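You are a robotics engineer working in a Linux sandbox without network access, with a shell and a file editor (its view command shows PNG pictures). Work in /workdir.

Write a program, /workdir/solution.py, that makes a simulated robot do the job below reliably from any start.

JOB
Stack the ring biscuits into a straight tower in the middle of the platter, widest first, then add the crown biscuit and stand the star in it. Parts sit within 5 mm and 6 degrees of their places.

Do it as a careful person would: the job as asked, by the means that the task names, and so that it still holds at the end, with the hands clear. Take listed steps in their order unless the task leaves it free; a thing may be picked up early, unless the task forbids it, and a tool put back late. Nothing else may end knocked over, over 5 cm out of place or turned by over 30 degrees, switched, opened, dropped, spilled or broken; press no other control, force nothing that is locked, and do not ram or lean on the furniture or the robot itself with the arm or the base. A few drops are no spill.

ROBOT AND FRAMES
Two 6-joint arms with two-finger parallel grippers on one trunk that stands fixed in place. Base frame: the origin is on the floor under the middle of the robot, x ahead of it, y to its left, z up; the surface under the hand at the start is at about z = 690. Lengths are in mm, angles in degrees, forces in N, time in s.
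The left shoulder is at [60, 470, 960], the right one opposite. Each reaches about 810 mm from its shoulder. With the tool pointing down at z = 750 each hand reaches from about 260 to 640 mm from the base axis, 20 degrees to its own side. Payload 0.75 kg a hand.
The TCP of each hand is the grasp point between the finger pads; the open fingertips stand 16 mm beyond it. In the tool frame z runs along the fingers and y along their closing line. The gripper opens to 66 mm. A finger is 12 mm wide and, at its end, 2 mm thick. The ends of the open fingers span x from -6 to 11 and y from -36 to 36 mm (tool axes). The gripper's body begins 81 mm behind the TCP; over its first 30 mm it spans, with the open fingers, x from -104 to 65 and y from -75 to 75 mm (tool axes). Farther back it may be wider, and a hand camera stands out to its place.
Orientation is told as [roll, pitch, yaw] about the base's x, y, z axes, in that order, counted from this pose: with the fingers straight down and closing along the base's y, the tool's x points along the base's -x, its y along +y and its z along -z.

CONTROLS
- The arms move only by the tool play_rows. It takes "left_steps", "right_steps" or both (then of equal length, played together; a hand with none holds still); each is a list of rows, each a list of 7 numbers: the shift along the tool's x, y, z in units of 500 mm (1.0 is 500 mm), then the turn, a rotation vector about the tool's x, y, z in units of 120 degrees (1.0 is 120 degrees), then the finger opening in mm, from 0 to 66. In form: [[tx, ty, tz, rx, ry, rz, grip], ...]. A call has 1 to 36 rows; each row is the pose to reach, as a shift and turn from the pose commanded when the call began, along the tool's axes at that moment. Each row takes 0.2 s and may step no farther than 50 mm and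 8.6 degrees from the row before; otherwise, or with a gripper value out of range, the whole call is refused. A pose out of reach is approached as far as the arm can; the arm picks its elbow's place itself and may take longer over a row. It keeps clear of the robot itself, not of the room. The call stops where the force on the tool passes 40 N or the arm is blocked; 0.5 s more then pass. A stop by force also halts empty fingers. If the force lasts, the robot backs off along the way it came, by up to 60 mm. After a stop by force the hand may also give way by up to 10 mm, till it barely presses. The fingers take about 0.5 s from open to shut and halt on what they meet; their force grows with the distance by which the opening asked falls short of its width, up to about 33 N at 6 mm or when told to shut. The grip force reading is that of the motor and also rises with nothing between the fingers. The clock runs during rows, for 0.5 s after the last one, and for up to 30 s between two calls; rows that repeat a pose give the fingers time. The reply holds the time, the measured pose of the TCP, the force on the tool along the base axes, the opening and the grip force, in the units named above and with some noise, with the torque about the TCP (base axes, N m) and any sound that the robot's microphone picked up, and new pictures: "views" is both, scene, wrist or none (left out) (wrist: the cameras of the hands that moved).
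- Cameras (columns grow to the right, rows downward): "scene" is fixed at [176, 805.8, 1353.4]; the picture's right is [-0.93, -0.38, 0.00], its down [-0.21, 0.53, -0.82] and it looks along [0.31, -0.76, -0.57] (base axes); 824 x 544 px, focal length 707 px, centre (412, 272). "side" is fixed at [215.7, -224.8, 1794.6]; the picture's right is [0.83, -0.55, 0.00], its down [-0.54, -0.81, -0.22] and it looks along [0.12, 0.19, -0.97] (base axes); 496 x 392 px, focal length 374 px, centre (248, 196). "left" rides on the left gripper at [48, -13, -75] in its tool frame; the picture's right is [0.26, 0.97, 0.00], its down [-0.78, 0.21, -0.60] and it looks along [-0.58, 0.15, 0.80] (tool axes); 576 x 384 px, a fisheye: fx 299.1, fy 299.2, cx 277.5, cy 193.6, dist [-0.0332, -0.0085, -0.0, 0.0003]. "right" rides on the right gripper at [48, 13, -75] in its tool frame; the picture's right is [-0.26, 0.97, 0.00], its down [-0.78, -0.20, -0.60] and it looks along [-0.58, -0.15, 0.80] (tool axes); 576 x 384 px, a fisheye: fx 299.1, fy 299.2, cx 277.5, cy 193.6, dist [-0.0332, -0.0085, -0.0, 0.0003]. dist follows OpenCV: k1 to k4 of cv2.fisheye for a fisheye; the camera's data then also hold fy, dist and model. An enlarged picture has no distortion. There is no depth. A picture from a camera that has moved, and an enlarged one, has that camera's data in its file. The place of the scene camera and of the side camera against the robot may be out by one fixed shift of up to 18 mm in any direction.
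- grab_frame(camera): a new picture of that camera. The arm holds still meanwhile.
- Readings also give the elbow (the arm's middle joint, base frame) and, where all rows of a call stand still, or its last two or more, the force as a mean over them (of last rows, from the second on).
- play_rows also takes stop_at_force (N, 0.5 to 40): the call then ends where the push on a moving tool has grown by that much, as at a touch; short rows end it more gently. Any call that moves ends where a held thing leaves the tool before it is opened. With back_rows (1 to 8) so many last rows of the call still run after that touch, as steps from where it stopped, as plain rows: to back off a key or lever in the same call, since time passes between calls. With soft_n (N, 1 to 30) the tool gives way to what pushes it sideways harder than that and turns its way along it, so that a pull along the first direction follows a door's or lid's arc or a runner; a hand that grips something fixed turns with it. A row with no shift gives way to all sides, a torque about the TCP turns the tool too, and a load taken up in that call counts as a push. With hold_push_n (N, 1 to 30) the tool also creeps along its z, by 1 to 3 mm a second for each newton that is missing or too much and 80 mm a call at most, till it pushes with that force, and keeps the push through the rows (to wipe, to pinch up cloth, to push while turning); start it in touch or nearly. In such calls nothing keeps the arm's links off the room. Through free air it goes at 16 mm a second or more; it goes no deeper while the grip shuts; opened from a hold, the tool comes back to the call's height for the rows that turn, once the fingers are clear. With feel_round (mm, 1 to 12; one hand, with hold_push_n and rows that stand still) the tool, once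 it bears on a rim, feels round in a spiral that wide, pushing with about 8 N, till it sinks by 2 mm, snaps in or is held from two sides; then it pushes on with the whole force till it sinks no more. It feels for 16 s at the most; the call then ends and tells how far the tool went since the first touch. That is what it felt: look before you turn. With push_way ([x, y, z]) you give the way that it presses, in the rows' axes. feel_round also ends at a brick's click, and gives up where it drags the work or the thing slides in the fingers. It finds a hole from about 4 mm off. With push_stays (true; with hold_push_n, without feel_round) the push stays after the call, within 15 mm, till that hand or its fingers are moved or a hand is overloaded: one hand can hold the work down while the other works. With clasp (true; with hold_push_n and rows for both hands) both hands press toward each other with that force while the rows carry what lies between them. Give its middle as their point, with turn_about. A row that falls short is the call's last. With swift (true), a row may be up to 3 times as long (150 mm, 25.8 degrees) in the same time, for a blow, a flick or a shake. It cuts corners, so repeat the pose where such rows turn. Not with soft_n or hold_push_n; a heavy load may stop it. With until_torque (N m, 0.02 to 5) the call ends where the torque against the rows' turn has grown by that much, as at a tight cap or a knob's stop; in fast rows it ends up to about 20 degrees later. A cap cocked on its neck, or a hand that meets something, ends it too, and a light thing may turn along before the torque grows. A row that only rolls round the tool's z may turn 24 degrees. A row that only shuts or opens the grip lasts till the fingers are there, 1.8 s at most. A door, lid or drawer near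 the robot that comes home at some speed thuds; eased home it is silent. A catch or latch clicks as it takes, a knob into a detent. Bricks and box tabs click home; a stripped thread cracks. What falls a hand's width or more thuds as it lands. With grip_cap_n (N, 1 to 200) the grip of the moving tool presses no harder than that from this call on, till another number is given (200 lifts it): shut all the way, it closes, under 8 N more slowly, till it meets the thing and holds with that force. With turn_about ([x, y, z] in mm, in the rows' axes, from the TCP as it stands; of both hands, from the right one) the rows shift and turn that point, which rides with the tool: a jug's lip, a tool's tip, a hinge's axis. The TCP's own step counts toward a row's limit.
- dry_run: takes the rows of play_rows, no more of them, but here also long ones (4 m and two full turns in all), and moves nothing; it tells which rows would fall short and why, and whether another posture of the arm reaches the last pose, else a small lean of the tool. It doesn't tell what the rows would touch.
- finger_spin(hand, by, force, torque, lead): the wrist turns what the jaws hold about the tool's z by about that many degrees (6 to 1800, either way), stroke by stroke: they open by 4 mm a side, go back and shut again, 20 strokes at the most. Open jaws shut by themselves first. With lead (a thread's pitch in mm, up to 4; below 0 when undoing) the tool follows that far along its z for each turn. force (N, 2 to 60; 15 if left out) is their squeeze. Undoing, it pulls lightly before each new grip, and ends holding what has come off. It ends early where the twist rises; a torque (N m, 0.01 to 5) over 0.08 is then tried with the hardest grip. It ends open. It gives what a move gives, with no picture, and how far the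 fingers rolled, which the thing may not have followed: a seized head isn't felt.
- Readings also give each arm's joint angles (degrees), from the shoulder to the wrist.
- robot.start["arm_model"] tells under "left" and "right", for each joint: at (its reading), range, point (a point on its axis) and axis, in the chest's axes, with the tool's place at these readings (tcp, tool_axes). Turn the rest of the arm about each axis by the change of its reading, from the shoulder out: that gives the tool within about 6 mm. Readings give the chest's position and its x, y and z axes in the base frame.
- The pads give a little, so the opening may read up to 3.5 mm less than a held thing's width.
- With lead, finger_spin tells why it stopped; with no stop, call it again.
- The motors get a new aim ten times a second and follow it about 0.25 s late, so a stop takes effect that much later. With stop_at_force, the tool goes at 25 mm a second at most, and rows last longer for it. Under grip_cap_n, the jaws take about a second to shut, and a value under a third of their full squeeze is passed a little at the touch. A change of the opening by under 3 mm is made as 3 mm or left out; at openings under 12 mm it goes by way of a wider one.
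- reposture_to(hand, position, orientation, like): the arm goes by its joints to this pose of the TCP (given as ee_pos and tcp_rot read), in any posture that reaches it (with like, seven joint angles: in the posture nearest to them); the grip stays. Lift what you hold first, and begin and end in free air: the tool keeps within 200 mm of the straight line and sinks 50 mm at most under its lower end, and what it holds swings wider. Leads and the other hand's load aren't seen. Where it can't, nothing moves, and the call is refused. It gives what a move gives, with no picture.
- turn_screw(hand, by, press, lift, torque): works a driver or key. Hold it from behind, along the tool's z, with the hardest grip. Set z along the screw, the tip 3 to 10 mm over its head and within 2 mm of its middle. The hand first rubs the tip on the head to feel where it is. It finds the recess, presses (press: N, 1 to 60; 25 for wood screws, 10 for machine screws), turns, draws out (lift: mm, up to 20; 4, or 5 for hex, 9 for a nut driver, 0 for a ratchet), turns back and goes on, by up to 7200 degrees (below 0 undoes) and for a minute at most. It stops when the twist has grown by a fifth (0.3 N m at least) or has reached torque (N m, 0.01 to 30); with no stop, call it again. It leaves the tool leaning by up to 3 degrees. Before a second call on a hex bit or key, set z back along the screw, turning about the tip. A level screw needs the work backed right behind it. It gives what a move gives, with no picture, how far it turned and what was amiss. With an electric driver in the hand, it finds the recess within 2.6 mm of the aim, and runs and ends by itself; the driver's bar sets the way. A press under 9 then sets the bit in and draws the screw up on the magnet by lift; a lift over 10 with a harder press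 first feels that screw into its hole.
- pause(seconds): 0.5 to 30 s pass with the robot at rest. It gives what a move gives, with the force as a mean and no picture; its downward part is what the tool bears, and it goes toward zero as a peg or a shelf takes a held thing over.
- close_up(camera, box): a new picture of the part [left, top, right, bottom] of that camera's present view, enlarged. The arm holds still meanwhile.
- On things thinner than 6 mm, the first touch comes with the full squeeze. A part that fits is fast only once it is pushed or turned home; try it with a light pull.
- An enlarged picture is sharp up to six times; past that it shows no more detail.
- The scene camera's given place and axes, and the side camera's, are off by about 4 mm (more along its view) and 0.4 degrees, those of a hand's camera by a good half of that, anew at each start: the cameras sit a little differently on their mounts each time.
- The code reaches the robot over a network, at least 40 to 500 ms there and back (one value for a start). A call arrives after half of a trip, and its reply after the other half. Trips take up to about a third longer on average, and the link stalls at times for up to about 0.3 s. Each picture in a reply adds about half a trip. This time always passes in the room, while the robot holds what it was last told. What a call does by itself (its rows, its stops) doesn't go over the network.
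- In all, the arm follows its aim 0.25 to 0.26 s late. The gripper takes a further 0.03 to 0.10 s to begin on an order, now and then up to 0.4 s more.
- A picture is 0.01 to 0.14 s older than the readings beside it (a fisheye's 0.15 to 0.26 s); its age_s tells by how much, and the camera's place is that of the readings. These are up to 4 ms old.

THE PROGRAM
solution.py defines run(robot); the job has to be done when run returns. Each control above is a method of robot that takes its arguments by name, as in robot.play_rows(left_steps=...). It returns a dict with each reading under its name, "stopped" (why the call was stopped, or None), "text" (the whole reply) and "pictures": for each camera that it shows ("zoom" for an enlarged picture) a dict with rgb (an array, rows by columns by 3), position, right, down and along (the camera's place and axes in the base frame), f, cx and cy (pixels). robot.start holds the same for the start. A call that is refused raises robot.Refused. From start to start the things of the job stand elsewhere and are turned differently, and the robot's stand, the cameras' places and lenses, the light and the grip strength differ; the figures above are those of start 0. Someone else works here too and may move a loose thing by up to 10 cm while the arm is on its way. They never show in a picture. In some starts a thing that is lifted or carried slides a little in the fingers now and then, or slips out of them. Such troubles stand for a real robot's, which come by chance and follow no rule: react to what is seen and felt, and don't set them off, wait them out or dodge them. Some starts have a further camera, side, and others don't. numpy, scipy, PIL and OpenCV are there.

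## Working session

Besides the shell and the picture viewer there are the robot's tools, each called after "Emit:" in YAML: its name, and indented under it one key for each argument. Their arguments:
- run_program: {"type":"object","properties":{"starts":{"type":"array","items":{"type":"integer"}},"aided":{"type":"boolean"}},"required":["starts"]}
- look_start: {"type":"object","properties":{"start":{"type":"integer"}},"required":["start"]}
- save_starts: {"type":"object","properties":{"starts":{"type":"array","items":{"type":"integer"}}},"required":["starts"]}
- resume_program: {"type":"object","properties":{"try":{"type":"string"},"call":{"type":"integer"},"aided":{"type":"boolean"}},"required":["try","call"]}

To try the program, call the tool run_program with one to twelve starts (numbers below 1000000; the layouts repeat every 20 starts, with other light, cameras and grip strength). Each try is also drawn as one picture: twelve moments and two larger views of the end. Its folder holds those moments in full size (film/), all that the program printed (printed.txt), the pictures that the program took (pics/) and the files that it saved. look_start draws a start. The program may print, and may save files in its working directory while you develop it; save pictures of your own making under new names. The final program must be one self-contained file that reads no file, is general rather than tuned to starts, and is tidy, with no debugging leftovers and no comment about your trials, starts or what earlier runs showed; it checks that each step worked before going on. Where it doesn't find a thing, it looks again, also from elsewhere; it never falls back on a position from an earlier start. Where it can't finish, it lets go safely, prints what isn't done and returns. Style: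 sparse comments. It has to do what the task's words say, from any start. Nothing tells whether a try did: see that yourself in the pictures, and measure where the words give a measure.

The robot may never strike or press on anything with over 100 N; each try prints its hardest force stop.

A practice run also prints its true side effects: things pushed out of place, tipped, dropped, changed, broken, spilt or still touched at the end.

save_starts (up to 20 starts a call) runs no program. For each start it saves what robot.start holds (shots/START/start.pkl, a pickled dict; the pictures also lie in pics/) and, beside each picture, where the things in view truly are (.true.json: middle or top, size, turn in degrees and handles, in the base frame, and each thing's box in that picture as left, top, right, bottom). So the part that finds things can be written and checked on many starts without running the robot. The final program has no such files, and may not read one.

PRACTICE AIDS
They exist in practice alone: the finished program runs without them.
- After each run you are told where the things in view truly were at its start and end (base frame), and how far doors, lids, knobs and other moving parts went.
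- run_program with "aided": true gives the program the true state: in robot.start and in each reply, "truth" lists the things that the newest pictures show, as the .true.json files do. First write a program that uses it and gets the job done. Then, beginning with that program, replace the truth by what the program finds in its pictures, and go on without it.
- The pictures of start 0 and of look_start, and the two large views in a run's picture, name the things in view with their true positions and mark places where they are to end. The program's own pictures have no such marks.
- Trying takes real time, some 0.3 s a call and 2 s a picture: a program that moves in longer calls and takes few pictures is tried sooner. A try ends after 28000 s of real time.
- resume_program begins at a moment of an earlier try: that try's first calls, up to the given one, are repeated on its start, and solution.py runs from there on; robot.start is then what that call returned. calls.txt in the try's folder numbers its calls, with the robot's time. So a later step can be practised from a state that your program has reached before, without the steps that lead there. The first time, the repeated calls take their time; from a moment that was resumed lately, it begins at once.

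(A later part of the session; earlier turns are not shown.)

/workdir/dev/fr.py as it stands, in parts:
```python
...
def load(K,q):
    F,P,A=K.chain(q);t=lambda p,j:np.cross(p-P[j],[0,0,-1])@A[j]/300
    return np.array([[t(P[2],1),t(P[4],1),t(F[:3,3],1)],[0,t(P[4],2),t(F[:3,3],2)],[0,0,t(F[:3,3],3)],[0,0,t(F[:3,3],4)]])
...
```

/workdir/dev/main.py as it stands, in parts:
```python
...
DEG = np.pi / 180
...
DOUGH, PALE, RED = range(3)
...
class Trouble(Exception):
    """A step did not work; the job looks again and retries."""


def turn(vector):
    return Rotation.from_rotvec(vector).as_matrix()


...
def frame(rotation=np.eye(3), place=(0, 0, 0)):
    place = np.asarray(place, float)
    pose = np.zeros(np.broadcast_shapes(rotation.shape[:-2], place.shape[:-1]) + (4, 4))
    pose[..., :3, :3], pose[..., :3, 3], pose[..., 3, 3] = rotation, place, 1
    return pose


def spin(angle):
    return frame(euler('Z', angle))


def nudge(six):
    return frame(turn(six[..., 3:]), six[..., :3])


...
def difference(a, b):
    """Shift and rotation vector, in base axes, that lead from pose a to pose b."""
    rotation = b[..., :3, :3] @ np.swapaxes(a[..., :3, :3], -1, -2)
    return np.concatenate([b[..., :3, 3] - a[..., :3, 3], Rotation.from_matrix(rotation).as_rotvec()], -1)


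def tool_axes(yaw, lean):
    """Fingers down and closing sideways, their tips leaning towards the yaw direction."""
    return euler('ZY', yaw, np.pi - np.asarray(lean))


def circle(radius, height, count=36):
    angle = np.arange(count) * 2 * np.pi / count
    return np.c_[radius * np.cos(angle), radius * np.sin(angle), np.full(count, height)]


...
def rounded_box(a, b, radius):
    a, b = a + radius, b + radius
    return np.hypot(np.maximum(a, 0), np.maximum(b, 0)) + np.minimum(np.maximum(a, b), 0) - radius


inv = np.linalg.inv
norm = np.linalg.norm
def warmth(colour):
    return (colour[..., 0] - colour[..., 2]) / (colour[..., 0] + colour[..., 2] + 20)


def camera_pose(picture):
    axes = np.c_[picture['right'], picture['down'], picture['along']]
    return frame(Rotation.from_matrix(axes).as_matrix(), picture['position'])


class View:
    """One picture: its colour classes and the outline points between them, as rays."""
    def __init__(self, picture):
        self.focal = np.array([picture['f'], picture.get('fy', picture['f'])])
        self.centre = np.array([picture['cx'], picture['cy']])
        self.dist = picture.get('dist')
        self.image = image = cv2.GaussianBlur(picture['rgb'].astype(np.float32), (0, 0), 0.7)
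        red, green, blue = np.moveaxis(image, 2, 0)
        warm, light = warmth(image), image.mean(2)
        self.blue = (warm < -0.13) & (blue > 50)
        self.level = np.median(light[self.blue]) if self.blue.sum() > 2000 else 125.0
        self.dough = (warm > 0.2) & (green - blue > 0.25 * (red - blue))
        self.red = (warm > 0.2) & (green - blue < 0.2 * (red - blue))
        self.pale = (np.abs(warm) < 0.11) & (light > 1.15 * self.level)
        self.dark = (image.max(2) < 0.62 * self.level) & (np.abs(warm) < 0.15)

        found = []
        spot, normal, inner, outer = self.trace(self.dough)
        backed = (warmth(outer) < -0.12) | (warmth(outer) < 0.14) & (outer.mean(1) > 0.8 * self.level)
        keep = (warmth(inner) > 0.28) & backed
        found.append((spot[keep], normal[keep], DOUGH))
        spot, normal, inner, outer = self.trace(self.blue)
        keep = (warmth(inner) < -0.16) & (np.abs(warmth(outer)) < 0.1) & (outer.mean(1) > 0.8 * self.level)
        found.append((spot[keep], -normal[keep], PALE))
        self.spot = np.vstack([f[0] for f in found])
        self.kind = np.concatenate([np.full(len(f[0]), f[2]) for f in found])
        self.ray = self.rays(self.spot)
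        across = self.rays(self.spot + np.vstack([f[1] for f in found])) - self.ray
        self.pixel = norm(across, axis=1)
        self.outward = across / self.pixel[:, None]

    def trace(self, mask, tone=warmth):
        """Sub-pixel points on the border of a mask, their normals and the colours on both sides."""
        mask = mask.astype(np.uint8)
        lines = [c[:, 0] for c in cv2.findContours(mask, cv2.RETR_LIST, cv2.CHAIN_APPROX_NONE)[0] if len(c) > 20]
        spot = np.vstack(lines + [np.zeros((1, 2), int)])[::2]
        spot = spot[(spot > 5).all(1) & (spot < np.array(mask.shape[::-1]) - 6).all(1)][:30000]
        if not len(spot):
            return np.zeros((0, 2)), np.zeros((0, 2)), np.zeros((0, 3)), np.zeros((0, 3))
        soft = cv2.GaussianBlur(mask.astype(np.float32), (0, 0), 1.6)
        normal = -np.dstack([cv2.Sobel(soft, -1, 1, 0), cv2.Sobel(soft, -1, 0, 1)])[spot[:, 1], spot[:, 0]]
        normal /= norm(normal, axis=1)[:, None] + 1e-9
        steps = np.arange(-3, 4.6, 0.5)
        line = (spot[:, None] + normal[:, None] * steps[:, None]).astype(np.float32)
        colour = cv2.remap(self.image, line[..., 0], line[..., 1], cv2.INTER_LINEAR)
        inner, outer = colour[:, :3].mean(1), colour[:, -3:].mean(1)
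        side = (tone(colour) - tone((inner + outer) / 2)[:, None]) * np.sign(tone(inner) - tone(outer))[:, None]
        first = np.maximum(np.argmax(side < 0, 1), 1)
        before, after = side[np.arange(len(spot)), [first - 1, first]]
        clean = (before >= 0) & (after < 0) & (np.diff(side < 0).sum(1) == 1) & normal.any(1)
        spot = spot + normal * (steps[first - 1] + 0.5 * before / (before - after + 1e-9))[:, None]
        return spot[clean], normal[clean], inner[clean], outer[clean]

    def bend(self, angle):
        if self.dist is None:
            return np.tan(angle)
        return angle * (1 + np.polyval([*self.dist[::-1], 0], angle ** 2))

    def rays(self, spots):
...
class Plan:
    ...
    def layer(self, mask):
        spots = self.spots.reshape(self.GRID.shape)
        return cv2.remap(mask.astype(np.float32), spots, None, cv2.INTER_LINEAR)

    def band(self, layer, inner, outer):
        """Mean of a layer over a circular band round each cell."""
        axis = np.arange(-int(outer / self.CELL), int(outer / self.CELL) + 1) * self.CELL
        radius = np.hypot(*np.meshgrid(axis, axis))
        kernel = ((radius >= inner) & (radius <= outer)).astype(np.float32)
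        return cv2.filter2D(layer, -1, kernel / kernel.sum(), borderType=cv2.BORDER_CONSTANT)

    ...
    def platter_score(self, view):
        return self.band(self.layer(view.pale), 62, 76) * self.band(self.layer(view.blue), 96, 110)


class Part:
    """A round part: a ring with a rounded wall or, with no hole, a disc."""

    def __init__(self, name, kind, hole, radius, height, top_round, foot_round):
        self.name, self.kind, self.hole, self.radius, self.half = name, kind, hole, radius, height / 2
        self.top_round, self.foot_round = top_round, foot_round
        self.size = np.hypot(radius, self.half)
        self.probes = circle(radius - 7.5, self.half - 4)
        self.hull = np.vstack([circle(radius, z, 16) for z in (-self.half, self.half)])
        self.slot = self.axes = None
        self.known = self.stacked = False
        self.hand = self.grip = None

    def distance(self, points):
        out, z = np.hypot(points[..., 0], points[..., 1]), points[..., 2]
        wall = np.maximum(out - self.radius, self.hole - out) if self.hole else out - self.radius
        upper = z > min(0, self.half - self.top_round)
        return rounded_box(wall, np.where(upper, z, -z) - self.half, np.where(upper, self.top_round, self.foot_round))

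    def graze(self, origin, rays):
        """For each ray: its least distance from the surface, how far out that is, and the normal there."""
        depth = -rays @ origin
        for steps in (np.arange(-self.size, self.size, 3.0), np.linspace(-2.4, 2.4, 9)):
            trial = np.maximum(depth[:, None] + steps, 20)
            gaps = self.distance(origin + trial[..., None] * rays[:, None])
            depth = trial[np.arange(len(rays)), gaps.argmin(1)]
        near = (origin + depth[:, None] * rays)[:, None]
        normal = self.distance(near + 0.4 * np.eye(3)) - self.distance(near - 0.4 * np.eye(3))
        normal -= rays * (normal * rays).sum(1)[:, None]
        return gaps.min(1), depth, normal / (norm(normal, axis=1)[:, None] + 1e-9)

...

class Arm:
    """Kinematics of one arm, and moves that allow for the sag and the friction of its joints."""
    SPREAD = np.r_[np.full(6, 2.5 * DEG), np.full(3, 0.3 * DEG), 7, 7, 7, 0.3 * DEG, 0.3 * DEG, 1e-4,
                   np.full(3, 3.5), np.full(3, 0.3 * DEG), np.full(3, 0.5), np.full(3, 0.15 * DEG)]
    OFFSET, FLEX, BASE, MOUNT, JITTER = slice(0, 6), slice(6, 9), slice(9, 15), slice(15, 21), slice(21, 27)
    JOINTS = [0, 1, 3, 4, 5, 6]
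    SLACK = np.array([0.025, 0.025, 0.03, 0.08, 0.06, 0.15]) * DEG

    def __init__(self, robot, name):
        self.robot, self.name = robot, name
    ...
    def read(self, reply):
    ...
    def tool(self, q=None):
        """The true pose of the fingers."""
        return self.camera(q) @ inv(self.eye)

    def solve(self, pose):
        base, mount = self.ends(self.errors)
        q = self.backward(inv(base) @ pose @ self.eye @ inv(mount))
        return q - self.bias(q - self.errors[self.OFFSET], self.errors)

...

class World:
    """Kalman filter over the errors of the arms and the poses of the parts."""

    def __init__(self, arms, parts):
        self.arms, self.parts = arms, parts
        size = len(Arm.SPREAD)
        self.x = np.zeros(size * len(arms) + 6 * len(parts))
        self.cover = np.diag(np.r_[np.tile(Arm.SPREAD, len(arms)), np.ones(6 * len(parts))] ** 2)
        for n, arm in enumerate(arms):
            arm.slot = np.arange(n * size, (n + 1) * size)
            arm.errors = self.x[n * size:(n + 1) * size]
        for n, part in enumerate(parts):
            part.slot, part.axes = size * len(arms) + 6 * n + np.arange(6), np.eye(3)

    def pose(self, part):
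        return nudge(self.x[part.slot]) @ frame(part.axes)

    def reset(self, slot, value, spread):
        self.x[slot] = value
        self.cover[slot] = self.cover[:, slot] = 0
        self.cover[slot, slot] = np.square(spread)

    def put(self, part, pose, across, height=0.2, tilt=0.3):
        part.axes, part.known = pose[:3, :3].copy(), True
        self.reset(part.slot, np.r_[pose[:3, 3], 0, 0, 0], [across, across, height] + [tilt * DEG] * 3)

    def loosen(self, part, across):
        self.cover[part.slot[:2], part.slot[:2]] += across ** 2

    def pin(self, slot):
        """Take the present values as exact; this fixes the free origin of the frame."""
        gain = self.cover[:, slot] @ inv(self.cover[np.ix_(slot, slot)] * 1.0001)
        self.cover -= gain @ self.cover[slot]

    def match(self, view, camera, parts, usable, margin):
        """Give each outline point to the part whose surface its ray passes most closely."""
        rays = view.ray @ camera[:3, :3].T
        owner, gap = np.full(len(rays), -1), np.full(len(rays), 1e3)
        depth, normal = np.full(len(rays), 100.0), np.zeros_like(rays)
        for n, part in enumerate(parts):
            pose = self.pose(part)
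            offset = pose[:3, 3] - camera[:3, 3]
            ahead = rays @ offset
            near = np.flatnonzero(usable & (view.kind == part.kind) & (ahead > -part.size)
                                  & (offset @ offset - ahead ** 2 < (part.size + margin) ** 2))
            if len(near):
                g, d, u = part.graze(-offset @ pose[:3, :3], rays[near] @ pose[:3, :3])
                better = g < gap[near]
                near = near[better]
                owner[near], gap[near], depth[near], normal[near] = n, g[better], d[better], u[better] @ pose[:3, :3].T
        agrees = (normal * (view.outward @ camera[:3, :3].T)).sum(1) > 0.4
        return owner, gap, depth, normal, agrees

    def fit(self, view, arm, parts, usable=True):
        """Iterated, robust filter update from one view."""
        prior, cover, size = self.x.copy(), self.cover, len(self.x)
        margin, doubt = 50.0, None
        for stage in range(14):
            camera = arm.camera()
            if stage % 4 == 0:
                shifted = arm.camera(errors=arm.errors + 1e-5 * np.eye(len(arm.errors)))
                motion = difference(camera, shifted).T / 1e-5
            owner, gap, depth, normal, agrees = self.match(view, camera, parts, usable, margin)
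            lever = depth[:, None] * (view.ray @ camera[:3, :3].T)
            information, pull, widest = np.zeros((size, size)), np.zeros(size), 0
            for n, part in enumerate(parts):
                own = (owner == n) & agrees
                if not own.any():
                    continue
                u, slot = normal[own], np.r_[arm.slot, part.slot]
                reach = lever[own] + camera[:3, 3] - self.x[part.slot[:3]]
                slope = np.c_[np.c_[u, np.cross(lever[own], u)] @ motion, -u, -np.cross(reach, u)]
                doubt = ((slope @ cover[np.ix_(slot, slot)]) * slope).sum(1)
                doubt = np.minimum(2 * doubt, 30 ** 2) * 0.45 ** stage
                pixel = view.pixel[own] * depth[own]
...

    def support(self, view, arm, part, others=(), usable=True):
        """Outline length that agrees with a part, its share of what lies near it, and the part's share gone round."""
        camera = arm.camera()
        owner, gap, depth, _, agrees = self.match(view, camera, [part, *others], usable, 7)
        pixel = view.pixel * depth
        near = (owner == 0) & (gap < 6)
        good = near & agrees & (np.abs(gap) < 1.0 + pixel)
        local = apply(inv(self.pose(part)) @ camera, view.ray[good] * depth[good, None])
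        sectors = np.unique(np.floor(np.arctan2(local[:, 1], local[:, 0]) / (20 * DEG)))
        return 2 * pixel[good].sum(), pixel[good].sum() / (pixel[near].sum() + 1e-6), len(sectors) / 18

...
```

View /workdir/dev/m.png

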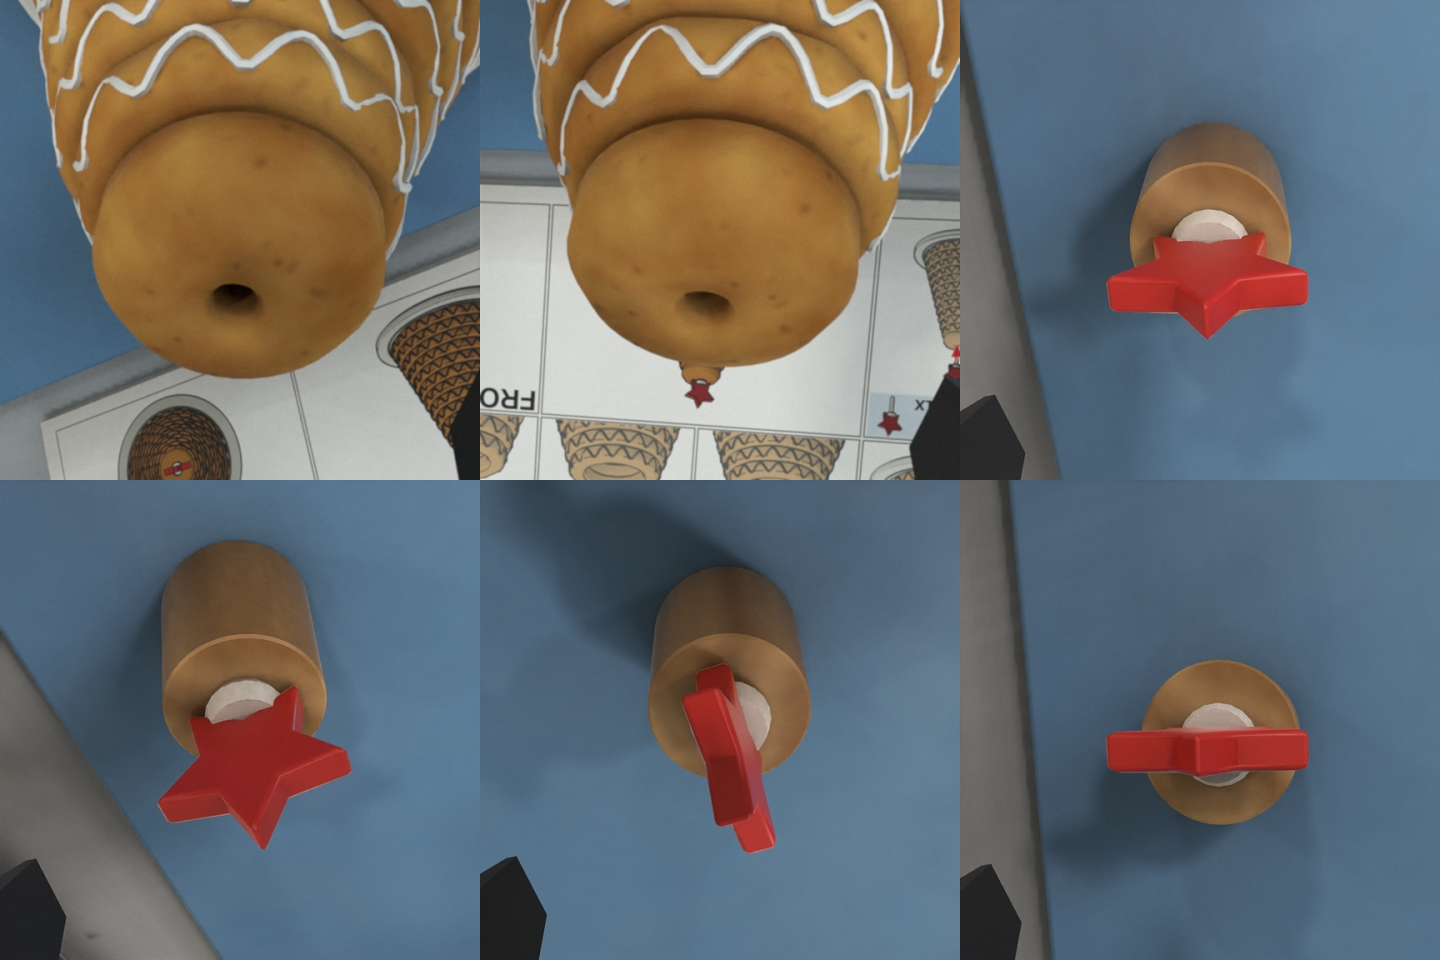

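```bash
cd /workdir/dev; cat > star1.py <<'EOF'
from main import *
import pickle,glob,json
np.set_printoptions(precision=2,suppress=True,linewidth=200)
E=pickle.load(open('../runs/008_start0/exp.pkl','rb'))['out']
def redness(c): return (c[...,0]-c[...,1])/(c[...,0]+c[...,1]+20)
def star2d(u,v,Ro,Ri):
    a=np.abs((np.arctan2(u,v)+np.pi/5)%(2*np.pi/5)-np.pi/5);r=np.hypot(u,v)
    p=np.stack([r*np.sin(a),r*np.cos(a)-Ro],-1);e=np.array([Ri*np.sin(np.pi/5),Ri*np.cos(np.pi/5)-Ro])
    h=np.clip(p@e/(e@e),0,1)
    return norm(p-h[...,None]*e,axis=-1)*np.sign(p[...,1]*e[0]-p[...,0]*e[1])
class S(Part):
    def __init__(s,Ro,Ri,t,r): s.p=(Ro,Ri,t,r);s.size=22
    def distance(s,P):
        Ro,Ri,t,r=s.p
        return rounded_box(star2d(P[...,0],P[...,2],Ro,Ri),np.abs(P[...,1])-t/2,r)
    def graze(self, origin, rays):
        depth = -rays @ origin
        for steps in (np.arange(-self.size, self.size, 1.0), np.linspace(-.8, .8, 9)):
            trial = depth[:, None] + steps
            gaps = self.distance(origin + trial[..., None] * rays[:, None])
            depth = trial[np.arange(len(rays)), gaps.argmin(1)]
        return gaps.min(1)
D=[]
for e in E[2:]:
    v=View(e['pic']);rn=redness(v.image)
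    print(np.histogram(rn,np.arange(-.3,.8,.05))[0])
    sp,nm,i,o=v.trace(rn>.4,redness)
    k=(redness(i)>.45)&(redness(o)<.33)&~((np.abs(warmth(o))<.2)&(o.mean(1)>100))
    sp=sp[k]
    pal=v.trace(v.dough&(rn<.4)); kk=warmth(pal[3])<-.12
    D.append((e['cam'],v.rays(sp),v.rays(pal[0][kk])))
def res(p):
    out=[]
    P=nudge(np.r_[p[:3],p[3:6]])@spin(np.pi/2)
    s=S(*p[6:10]);h=Part('h',0,0,p[10],p[11],p[14],.1)
    for n,(c,r,w) in enumerate(D):
        c=c@nudge(p[15+6*n:21+6*n]);T=inv(P)@c
        out.append(s.graze(T[:3,3],r@T[:3,:3].T))
        T=inv(frame(place=[p[12],p[13],702+p[11]/2]))@c
        out.append(h.graze(T[:3,3],w@T[:3,:3].T)[0])
        out.append(p[15+6*n:21+6*n]/np.r_[.5,.5,.5,[.15*DEG]*3]*.5)
    return np.concatenate(out)
p0=np.r_[418.5,-389,750,0,0,0,19,9,7,.5,16,32,418.5,-389,.5,np.zeros(6*len(D))]
f=least_squares(res,p0,loss='soft_l1',f_scale=1,x_scale=np.r_[1,1,1,.02,.02,.02,np.ones(9),np.tile([1,1,1,.01,.01,.01],len(D))],diff_step=None,max_nfev=25)
f=least_squares(res,f.x,loss='cauchy',f_scale=.2,max_nfev=25,x_scale='jac')
print(f.x[:3],f.x[3:6]/DEG,f.x[6:15],np.median(np.abs(f.fun)));print(f.x[15:].reshape(-1,6)*[1,1,1,57,57,57])
EOF
time python star1.py
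```

```text
[     0      0      0 250772   5029   6732  29241   5719  10023   5783    306    264    371   1083   2055   5178   8955    265      0      0      0]
[     0      0      1 215587   3807   8567  47458   4230  24960   5084    315    356    462    607   1323   6011  12962     46      0      0      0]
[     0      0      0 251871  25304   4012   5855   6312  23296   1564    507    834   1094    734    641   4996   4756      0      0      0      0]
[     0      0      0 244910   5165   6923  43258   2236  12294   4490    411    367    290    367    518   1413   7212   1873     49      0      0]
[     0      0      0 262246   5633   6536  23970   3733   9525   4754    340   1109   1423   1400    958   1567   7282   1300      0      0      0]
[ 419.26 -388.71  749.28] [-0.55 -0.99 -0.4 ] [       18.4          8.57         6.44 -42632940.23        15.96        31.34       419.16      -388.7          0.24] 0.04327695071697235
[[-0.16 -0.12 -0.16  0.01  0.02  0.03]
 [-0.19  0.07 -0.07  0.16 -0.04  0.11]
 [-0.12  0.56  0.2   0.09  0.05 -0.56]
 [-0.75 -0.05  0.18  0.12  0.01  0.01]
 [-0.08  0.02 -0.06  0.   -0.03 -0.01]]
real	0m5.444s
user	0m7.682s
sys	0m0.060s
```

```bash
cd /workdir/dev; cat > col2.py <<'EOF'
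from main import *
import pickle,glob,json
np.set_printoptions(precision=2,suppress=True,linewidth=200)
def redness(c): return (c[...,0]-c[...,1])/(c[...,0]+c[...,1]+20)
for i in range(20):
    S=pickle.load(open(f'../shots/{i}/start.pkl','rb'))
    o=[]
    for k in ('right','scene'):
        v=View(S['pictures'][k]);r=redness(v.image)
        for t in json.load(open(f'../shots/{i}/pics/000_{k}.true.json'))['things']:
            if 'star' in t['name'] and 'box' in t:
                l,tp,rr,b=np.maximum(t['box'],0);c=r[tp:b,l:rr]
                if c.size>50:o.append((k,np.percentile(c,[85,95,99]),np.percentile(r[v.dough],[50,95,99]),int(v.level)))
    print(i,o)
EOF
python col2.py
```

```text
0 [('right', array([0.44, 0.49, 0.52]), array([0.16, 0.19, 0.21]), 117), ('scene', array([0.42, 0.45, 0.5 ]), array([0.13, 0.17, 0.27]), 114)]
1 [('right', array([0.44, 0.49, 0.51]), array([0.15, 0.17, 0.18]), 125), ('scene', array([0.41, 0.45, 0.52]), array([0.15, 0.18, 0.2 ]), 107)]
2 [('right', array([0.4 , 0.45, 0.47]), array([0.14, 0.17, 0.18]), 114), ('scene', array([0.49, 0.51, 0.54]), array([0.14, 0.17, 0.19]), 111)]
3 [('scene', array([0.38, 0.41, 0.46]), array([0.13, 0.18, 0.25]), 135)]
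4 [('right', array([0.38, 0.45, 0.47]), array([0.14, 0.16, 0.17]), 153), ('scene', array([0.37, 0.45, 0.48]), array([0.14, 0.17, 0.19]), 116)]
5 [('right', array([0.43, 0.48, 0.5 ]), array([0.15, 0.18, 0.19]), 146), ('scene', array([0.44, 0.49, 0.5 ]), array([0.15, 0.17, 0.18]), 104)]
6 [('right', array([0.39, 0.46, 0.48]), array([0.14, 0.16, 0.18]), 118), ('scene', array([0.41, 0.44, 0.48]), array([0.09, 0.17, 0.19]), 104)]
7 [('right', array([0.4 , 0.45, 0.47]), array([0.13, 0.16, 0.17]), 121), ('scene', array([0.47, 0.49, 0.52]), array([0.14, 0.17, 0.18]), 98)]
8 [('scene', array([0.45, 0.49, 0.5 ]), array([0.14, 0.17, 0.19]), 105)]
9 [('right', array([0.35, 0.43, 0.46]), array([0.14, 0.18, 0.19]), 140), ('scene', array([0.28, 0.32, 0.34]), array([0.14, 0.19, 0.21]), 126)]
10 [('right', array([0.41, 0.47, 0.49]), array([0.15, 0.18, 0.19]), 160), ('scene', array([0.48, 0.51, 0.53]), array([0.15, 0.18, 0.2 ]), 131)]
11 [('right', array([0.44, 0.5 , 0.51]), array([0.15, 0.18, 0.19]), 105), ('scene', array([0.42, 0.47, 0.48]), array([0.16, 0.31, 0.33]), 98)]
12 [('scene', array([0.42, 0.46, 0.48]), array([0.14, 0.17, 0.18]), 115)]
13 [('right', array([0.39, 0.44, 0.46]), array([0.11, 0.14, 0.15]), 127), ('scene', array([0.36, 0.4 , 0.42]), array([0.13, 0.22, 0.24]), 114)]
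14 [('right', array([0.4 , 0.46, 0.49]), array([0.11, 0.14, 0.15]), 113), ('scene', array([0.37, 0.43, 0.49]), array([0.13, 0.16, 0.17]), 117)]
15 [('right', array([0.41, 0.46, 0.49]), array([0.13, 0.16, 0.17]), 145), ('scene', array([0.38, 0.47, 0.5 ]), array([0.13, 0.16, 0.18]), 125)]
16 [('scene', array([0.43, 0.45, 0.47]), array([0.14, 0.16, 0.18]), 115)]
17 [('right', array([0.38, 0.46, 0.5 ]), array([0.15, 0.18, 0.19]), 135), ('scene', array([0.47, 0.5 , 0.51]), array([0.14, 0.16, 0.18]), 107)]
18 [('scene', array([0.28, 0.32, 0.34]), array([0.15, 0.19, 0.24]), 118)]
19 [('right', array([0.41, 0.47, 0.5 ]), array([0.14, 0.16, 0.17]), 136), ('scene', array([0.38, 0.4 , 0.44]), array([0.15, 0.23, 0.3 ]), 120)]
```

```bash
cd /workdir/dev; cp main.py main_v1.py; python - <<'EOF'
s=open('main.py').read()
def sub(a,b,new,incl=False):
    global s
    i=s.index(a);j=s.index(b,i) if b else len(s)
    s=s[:i]+new+s[j:]
def rep(a,b):
    global s
    assert s.count(a)==1,(a,s.count(a))
    s=s.replace(a,b)

rep('''    """A step did not work; the job looks again and retries."""
''','''    """A step did not work; the job looks again and retries."""


class Stuck(Exception):
    """The job cannot go on."""
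''')
rep('''def camera_pose(picture):''','''def redness(colour):
    return (colour[..., 0] - colour[..., 1]) / (colour[..., 0] + colour[..., 1] + 20)


def camera_pose(picture):''')

sub("        self.dough = (warm > 0.2)","    def bend(",'''        self.dough = (warm > 0.2) & (green - blue > 0.25 * (red - blue))
        self.red = (redness(image) > 0.31) & ~self.dough
        self.pale = (np.abs(warm) < 0.11) & (light > 1.15 * self.level)
        self.dark = (image.max(2) < 0.62 * self.level) & (np.abs(warm) < 0.15)

        found = []
        spot, normal, inner, outer = self.trace(self.dough, warmth)
        bright = (np.abs(warmth(outer)) < 0.14) & (outer.mean(1) > 0.8 * self.level)
        keep = (warmth(inner) > 0.28) & ((warmth(outer) < -0.12) | bright)
        found += [(spot[keep], normal[keep], DOUGH), (spot[keep & bright], -normal[keep & bright], PALE)]
        spot, normal, inner, outer = self.trace(self.blue, warmth)
        keep = (warmth(inner) < -0.16) & (np.abs(warmth(outer)) < 0.1) & (outer.mean(1) > 0.8 * self.level)
        found.append((spot[keep], -normal[keep], PALE))
        spot, normal, inner, outer = self.trace(self.red, redness)
        keep = (redness(inner) > 0.36) & (redness(outer) < 0.27) & (outer.max(1) > 0.65 * self.level)
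        found.append((spot[keep], normal[keep], RED))

        self.spot, normal = np.vstack([f[0] for f in found]), np.vstack([f[1] for f in found])
        self.kind = np.concatenate([np.full(len(f[0]), f[2]) for f in found])
        self.ray = self.rays(self.spot)
        across = self.rays(self.spot + normal) - self.ray
        self.pixel = norm(across, axis=1)
        self.outward = across / self.pixel[:, None]
        self.breadth = np.minimum(self.run(self.spot, normal), self.run(self.spot, -normal)) * self.pixel

    def colours(self, spot, normal, steps):
        line = np.vstack([spot[:, None] + normal[:, None] * steps[:, None], np.zeros((1, len(steps), 2))])
        return cv2.remap(self.image, line[:32000].astype(np.float32), None, cv2.INTER_LINEAR,
                         borderMode=cv2.BORDER_REPLICATE)[:-1]

    def run(self, spot, way):
        """How many pixels one colour lasts beside each point; lines of icing are told by this."""
        steps = np.arange(3.0, 40)
        warm = warmth(self.colours(spot, way, steps))
        changed = np.abs(warm - warm[:, :1]) > 0.17
        return np.where(changed.any(1), steps[changed.argmax(1)], 1e3)

    def trace(self, mask, tone):
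        """Sub-pixel points on the border of a mask, their normals and the colours on both sides."""
        mask = mask.astype(np.uint8)
        lines = [c[:, 0] for c in cv2.findContours(mask, cv2.RETR_LIST, cv2.CHAIN_APPROX_NONE)[0] if len(c) > 20]
        spot = np.vstack(lines + [np.zeros((1, 2), int)])[::2]
        spot = spot[(spot > 5).all(1) & (spot < np.array(mask.shape[::-1]) - 6).all(1)][:7000]
        soft = cv2.GaussianBlur(mask.astype(np.float32), (0, 0), 1.6)
        normal = -np.dstack([cv2.Sobel(soft, -1, 1, 0), cv2.Sobel(soft, -1, 0, 1)])[spot[:, 1], spot[:, 0]]
        normal /= norm(normal, axis=1)[:, None] + 1e-9
        steps = np.arange(-3, 4.6, 0.5)
        colour = self.colours(spot, normal, steps)
        inner, outer = colour[:, :3].mean(1), colour[:, -3:].mean(1)
        side = (tone(colour) - tone((inner + outer) / 2)[:, None]) * np.sign(tone(inner) - tone(outer))[:, None]
        first = np.maximum(np.argmax(side < 0, 1), 1)
        before, after = side[np.arange(len(spot)), [first - 1, first]]
        clean = (before >= 0) & (after < 0) & (np.diff(side < 0).sum(1) == 1) & normal.any(1)
        spot = spot + normal * (steps[first - 1] + 0.5 * before / (before - after + 1e-9))[:, None]
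        return spot[clean], normal[clean], inner[clean], outer[clean]

''')
rep("return self.band(self.layer(view.pale), 62, 76) * self.band(self.layer(view.blue), 96, 110)",
    "return self.band(self.layer(view.pale), 70, 80) * self.band(self.layer(view.blue), 96, 110)")

sub("class Part:","    def distance(",'''class Part:
    """A round part: a ring with a rounded wall or, with no hole, a disc."""
    STEP = 3.0
    SPINS = np.arange(-180, 180, 10) * DEG

    def __init__(self, name, kinds, hole, radius, height, top_round=1, foot_round=1):
        self.name, self.kinds, self.hole, self.radius, self.half = name, kinds, hole, radius, height / 2
        self.top_round, self.foot_round = top_round, foot_round
        self.size = np.hypot(radius, self.half)
        self.probes = circle(radius - 7.5, self.half - 4)
        self.hull = np.vstack([circle(radius, z, 16) for z in (-self.half, self.half)])
        self.slot = self.axes = self.hand = None
        self.known = self.stacked = False
        self.tries = 0

''')
rep("for steps in (np.arange(-self.size, self.size, 3.0), np.linspace(-2.4, 2.4, 9)):",
    "for steps in (np.arange(-self.size, self.size, self.STEP), np.linspace(-0.8, 0.8, 9) * self.STEP):")
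rep('''class Arm:
''','''class Star(Part):
    """The star on its collar and stem; x runs across its face and z up from its middle."""
    STEP = 1.2
    SPINS = np.array([0, np.pi])
    SEAT, STEM = 16.0, 28.0

    def __init__(self):
        super().__init__('star', (RED, PALE), 0, 19, 38)
        self.size = self.SEAT + self.STEM + 2
        self.probes = circle(7, 0, 12)[:, [0, 2, 1]]
        self.hull = np.vstack([circle(19, 0, 8)[:, [0, 2, 1]], circle(8, -self.SEAT, 8),
                               [0, 0, -self.SEAT - self.STEM]])

    def distance(self, points):
        x, y, z = np.moveaxis(points, -1, 0)
        angle = np.abs((np.arctan2(x, z) + 36 * DEG) % (72 * DEG) - 36 * DEG)
        u, v = np.hypot(x, z) * np.sin(angle), np.hypot(x, z) * np.cos(angle) - 18.5
        du, dv = 8.6 * np.sin(36 * DEG), 8.6 * np.cos(36 * DEG) - 18.5
        along = np.clip((u * du + v * dv) / (du * du + dv * dv), 0, 1)
        outline = np.hypot(u - along * du, v - along * dv) * np.sign(v * du - u * dv)
        out = np.hypot(x, y)
        return np.minimum.reduce([rounded_box(outline, np.abs(y) - 3.25, 0),
                                  rounded_box(out - 7.8, np.abs(z + self.SEAT - 2.5) - 2.5, 1),
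                                  rounded_box(out - 2.2, np.abs(z + self.SEAT + self.STEM / 2) - self.STEM / 2, 1)])

    def grasps(self):
        found = []
        for lean in np.arange(0, 61, 10) * DEG:
            axes = tool_axes(0, lean)
            found.append((frame(axes, -10 * axes[:, 2]), 30, ((lean / DEG - 25) / 15) ** 2))
        return found


class Arm:
''')

sub("class World:","    def pin(",'''class World:
    """Kalman filter over the errors of the arms and the poses of the parts."""

    def __init__(self, arms, parts):
        self.arms, self.parts = arms, parts
        size = len(Arm.SPREAD)
        self.x = np.zeros(size * len(arms) + 6 * len(parts))
        self.cover = np.diag(np.r_[np.tile(Arm.SPREAD, len(arms)), np.ones(6 * len(parts))] ** 2)
        for n, arm in enumerate(arms):
            arm.slot = np.arange(n * size, (n + 1) * size)
            arm.errors = self.x[n * size:(n + 1) * size]
        for n, part in enumerate(parts):
            part.slot, part.axes = size * len(arms) + 6 * n + np.arange(6), np.eye(3)

    def known(self):
        return [part for part in self.parts if part.known]

    def grip(self, part):
        """The filter's own pose of a part: in the tool's frame while it is held."""
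        return nudge(self.x[part.slot]) @ frame(part.axes)

    def pose(self, part):
        return part.hand.tool() @ self.grip(part) if part.hand else self.grip(part)

    def reset(self, slot, value, spread):
        self.x[slot] = value
        self.cover[slot] = self.cover[:, slot] = 0
        self.cover[slot, slot] = np.square(spread)

    def put(self, part, pose, across, height=0.2, tilt=0.3):
        part.axes, part.known = pose[:3, :3].copy(), True
        self.reset(part.slot, np.r_[pose[:3, 3], 0, 0, 0], [across, across, height] + [tilt * DEG] * 3)

    def loosen(self, part, across, height=0, tilt=0):
        """Allow that a part has shifted; a held one turns about the fingertips."""
        spread = np.diag([across, across, height] + [tilt * DEG] * 3)
        if part.hand:
            spread[:3, 3:] = np.cross(spread[3:, 3:], self.x[part.slot[:3]] - [0, 0, 12]).T
        self.cover[np.ix_(part.slot, part.slot)] += spread @ spread.T

    def age(self):
        """What the arm model leaves unexplained fades as an arm moves on."""
        for arm in self.arms:
            slot = arm.slot[Arm.JITTER]
            kept = 0.97 * np.exp(-np.abs(arm.q - arm.seen_at).max() / (25 * DEG))
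            self.x[slot] *= kept
            self.cover[slot] *= kept
            self.cover[:, slot] *= kept
            self.cover[slot, slot] += (1 - kept ** 2) * Arm.SPREAD[Arm.JITTER] ** 2
            self.cover[arm.slot[:6], arm.slot[:6]] += (1 - kept) * (0.01 * DEG) ** 2
            arm.seen_at = arm.q

''')
sub("    def match(","    def support(",'''    def match(self, view, camera, parts, usable, margin):
        """Give each outline point to the part whose surface its ray passes most closely."""
        rays = view.ray @ camera[:3, :3].T
        owner, gap = np.full(len(rays), -1), np.full(len(rays), 1e3)
        depth, normal = np.full(len(rays), 100.0), np.zeros_like(rays)
        for n, part in enumerate(parts):
            pose = self.pose(part)
            offset = pose[:3, 3] - camera[:3, 3]
            ahead = rays @ offset
            near = np.flatnonzero(usable & np.isin(view.kind, part.kinds) & (ahead > -part.size)
                                  & (offset @ offset - ahead ** 2 < (part.size + margin) ** 2))
            if len(near):
                g, d, u = part.graze(-offset @ pose[:3, :3], rays[near] @ pose[:3, :3])
                better = (g < gap[near]) & (view.breadth[near] * d > 2.5)
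                near = near[better]
                owner[near], gap[near], depth[near], normal[near] = n, g[better], d[better], u[better] @ pose[:3, :3].T
        agrees = (normal * (view.outward @ camera[:3, :3].T)).sum(1) > 0.4
        return owner, gap, depth, normal, agrees

    def motion(self, arm, offset=np.eye(4)):
        """How a frame that rides with an arm's camera moves with the filter's state."""
        slope = np.zeros((6, len(self.x)))
        shifted = arm.camera(errors=arm.errors + 1e-5 * np.eye(len(arm.errors)))
        slope[:, arm.slot] = difference(arm.camera() @ offset, shifted @ offset).T / 1e-5
        return slope

    def part_motion(self, part):
        arm = part.hand
        slope = self.motion(arm, inv(arm.eye) @ self.grip(part)) if arm else np.zeros((6, len(self.x)))
        slope[:, part.slot] = np.kron(np.eye(2), arm.tool()[:3, :3] if arm else np.eye(3))
        return slope

    def fit(self, view, arm, parts, usable=True):
        """Iterated, robust filter update from one view."""
        prior, cover, size = self.x.copy(), self.cover, len(self.x)
        margin = 50.0
        for stage in range(14):
            camera = arm.camera()
            if stage % 4 == 0:
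                own_motion = self.motion(arm)
                motions = [np.vstack([own_motion, -self.part_motion(part)]) for part in parts]
            owner, gap, depth, normal, agrees = self.match(view, camera, parts, usable, margin)
            lever = depth[:, None] * (view.ray @ camera[:3, :3].T)
            information, pull, widest = np.zeros((size, size)), np.zeros(size), 0
            for n, (part, motion) in enumerate(zip(parts, motions)):
                own = (owner == n) & agrees
                if not own.any():
                    continue
                u, reach = normal[own], lever[own] + camera[:3, 3] - self.pose(part)[:3, 3]
                slope = np.c_[u, np.cross(lever[own], u), u, np.cross(reach, u)]
                doubt = ((slope @ (motion @ cover @ motion.T)) * slope).sum(1)
                doubt = np.minimum(2 * doubt, 30 ** 2) * 0.45 ** stage
                pixel = view.pixel[own] * depth[own]
                scale = 0.9 ** 2 + pixel ** 2 + doubt
                weight = np.minimum(pixel, 1) / 6 / (0.35 ** 2 + (0.5 * pixel) ** 2 + doubt / 20)
                weight /= (1 + gap[own] ** 2 / scale) ** 2
                information += motion.T @ (slope.T @ (slope * weight[:, None])) @ motion
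                pull -= motion.T @ (slope.T @ (weight * gap[own]))
                widest = max(widest, scale.max())
            margin = 4 + 3 * np.sqrt(widest)
            after = np.linalg.solve(np.eye(size) + cover @ information, cover)
            step = prior + after @ (pull + information @ (self.x - prior)) - self.x
            self.x += step
            if widest < 9 and stage > 4 and np.abs(step).max() < 0.03:
                break
        self.cover = (after + after.T) / 2

''')
open('main.py','w').write(s)
EOF
grep -n "def support" main.py; grep -n "class Job" main.py
```

```text
624:    def support(self, view, arm, part, others=(), usable=True):
705:class Job:
```

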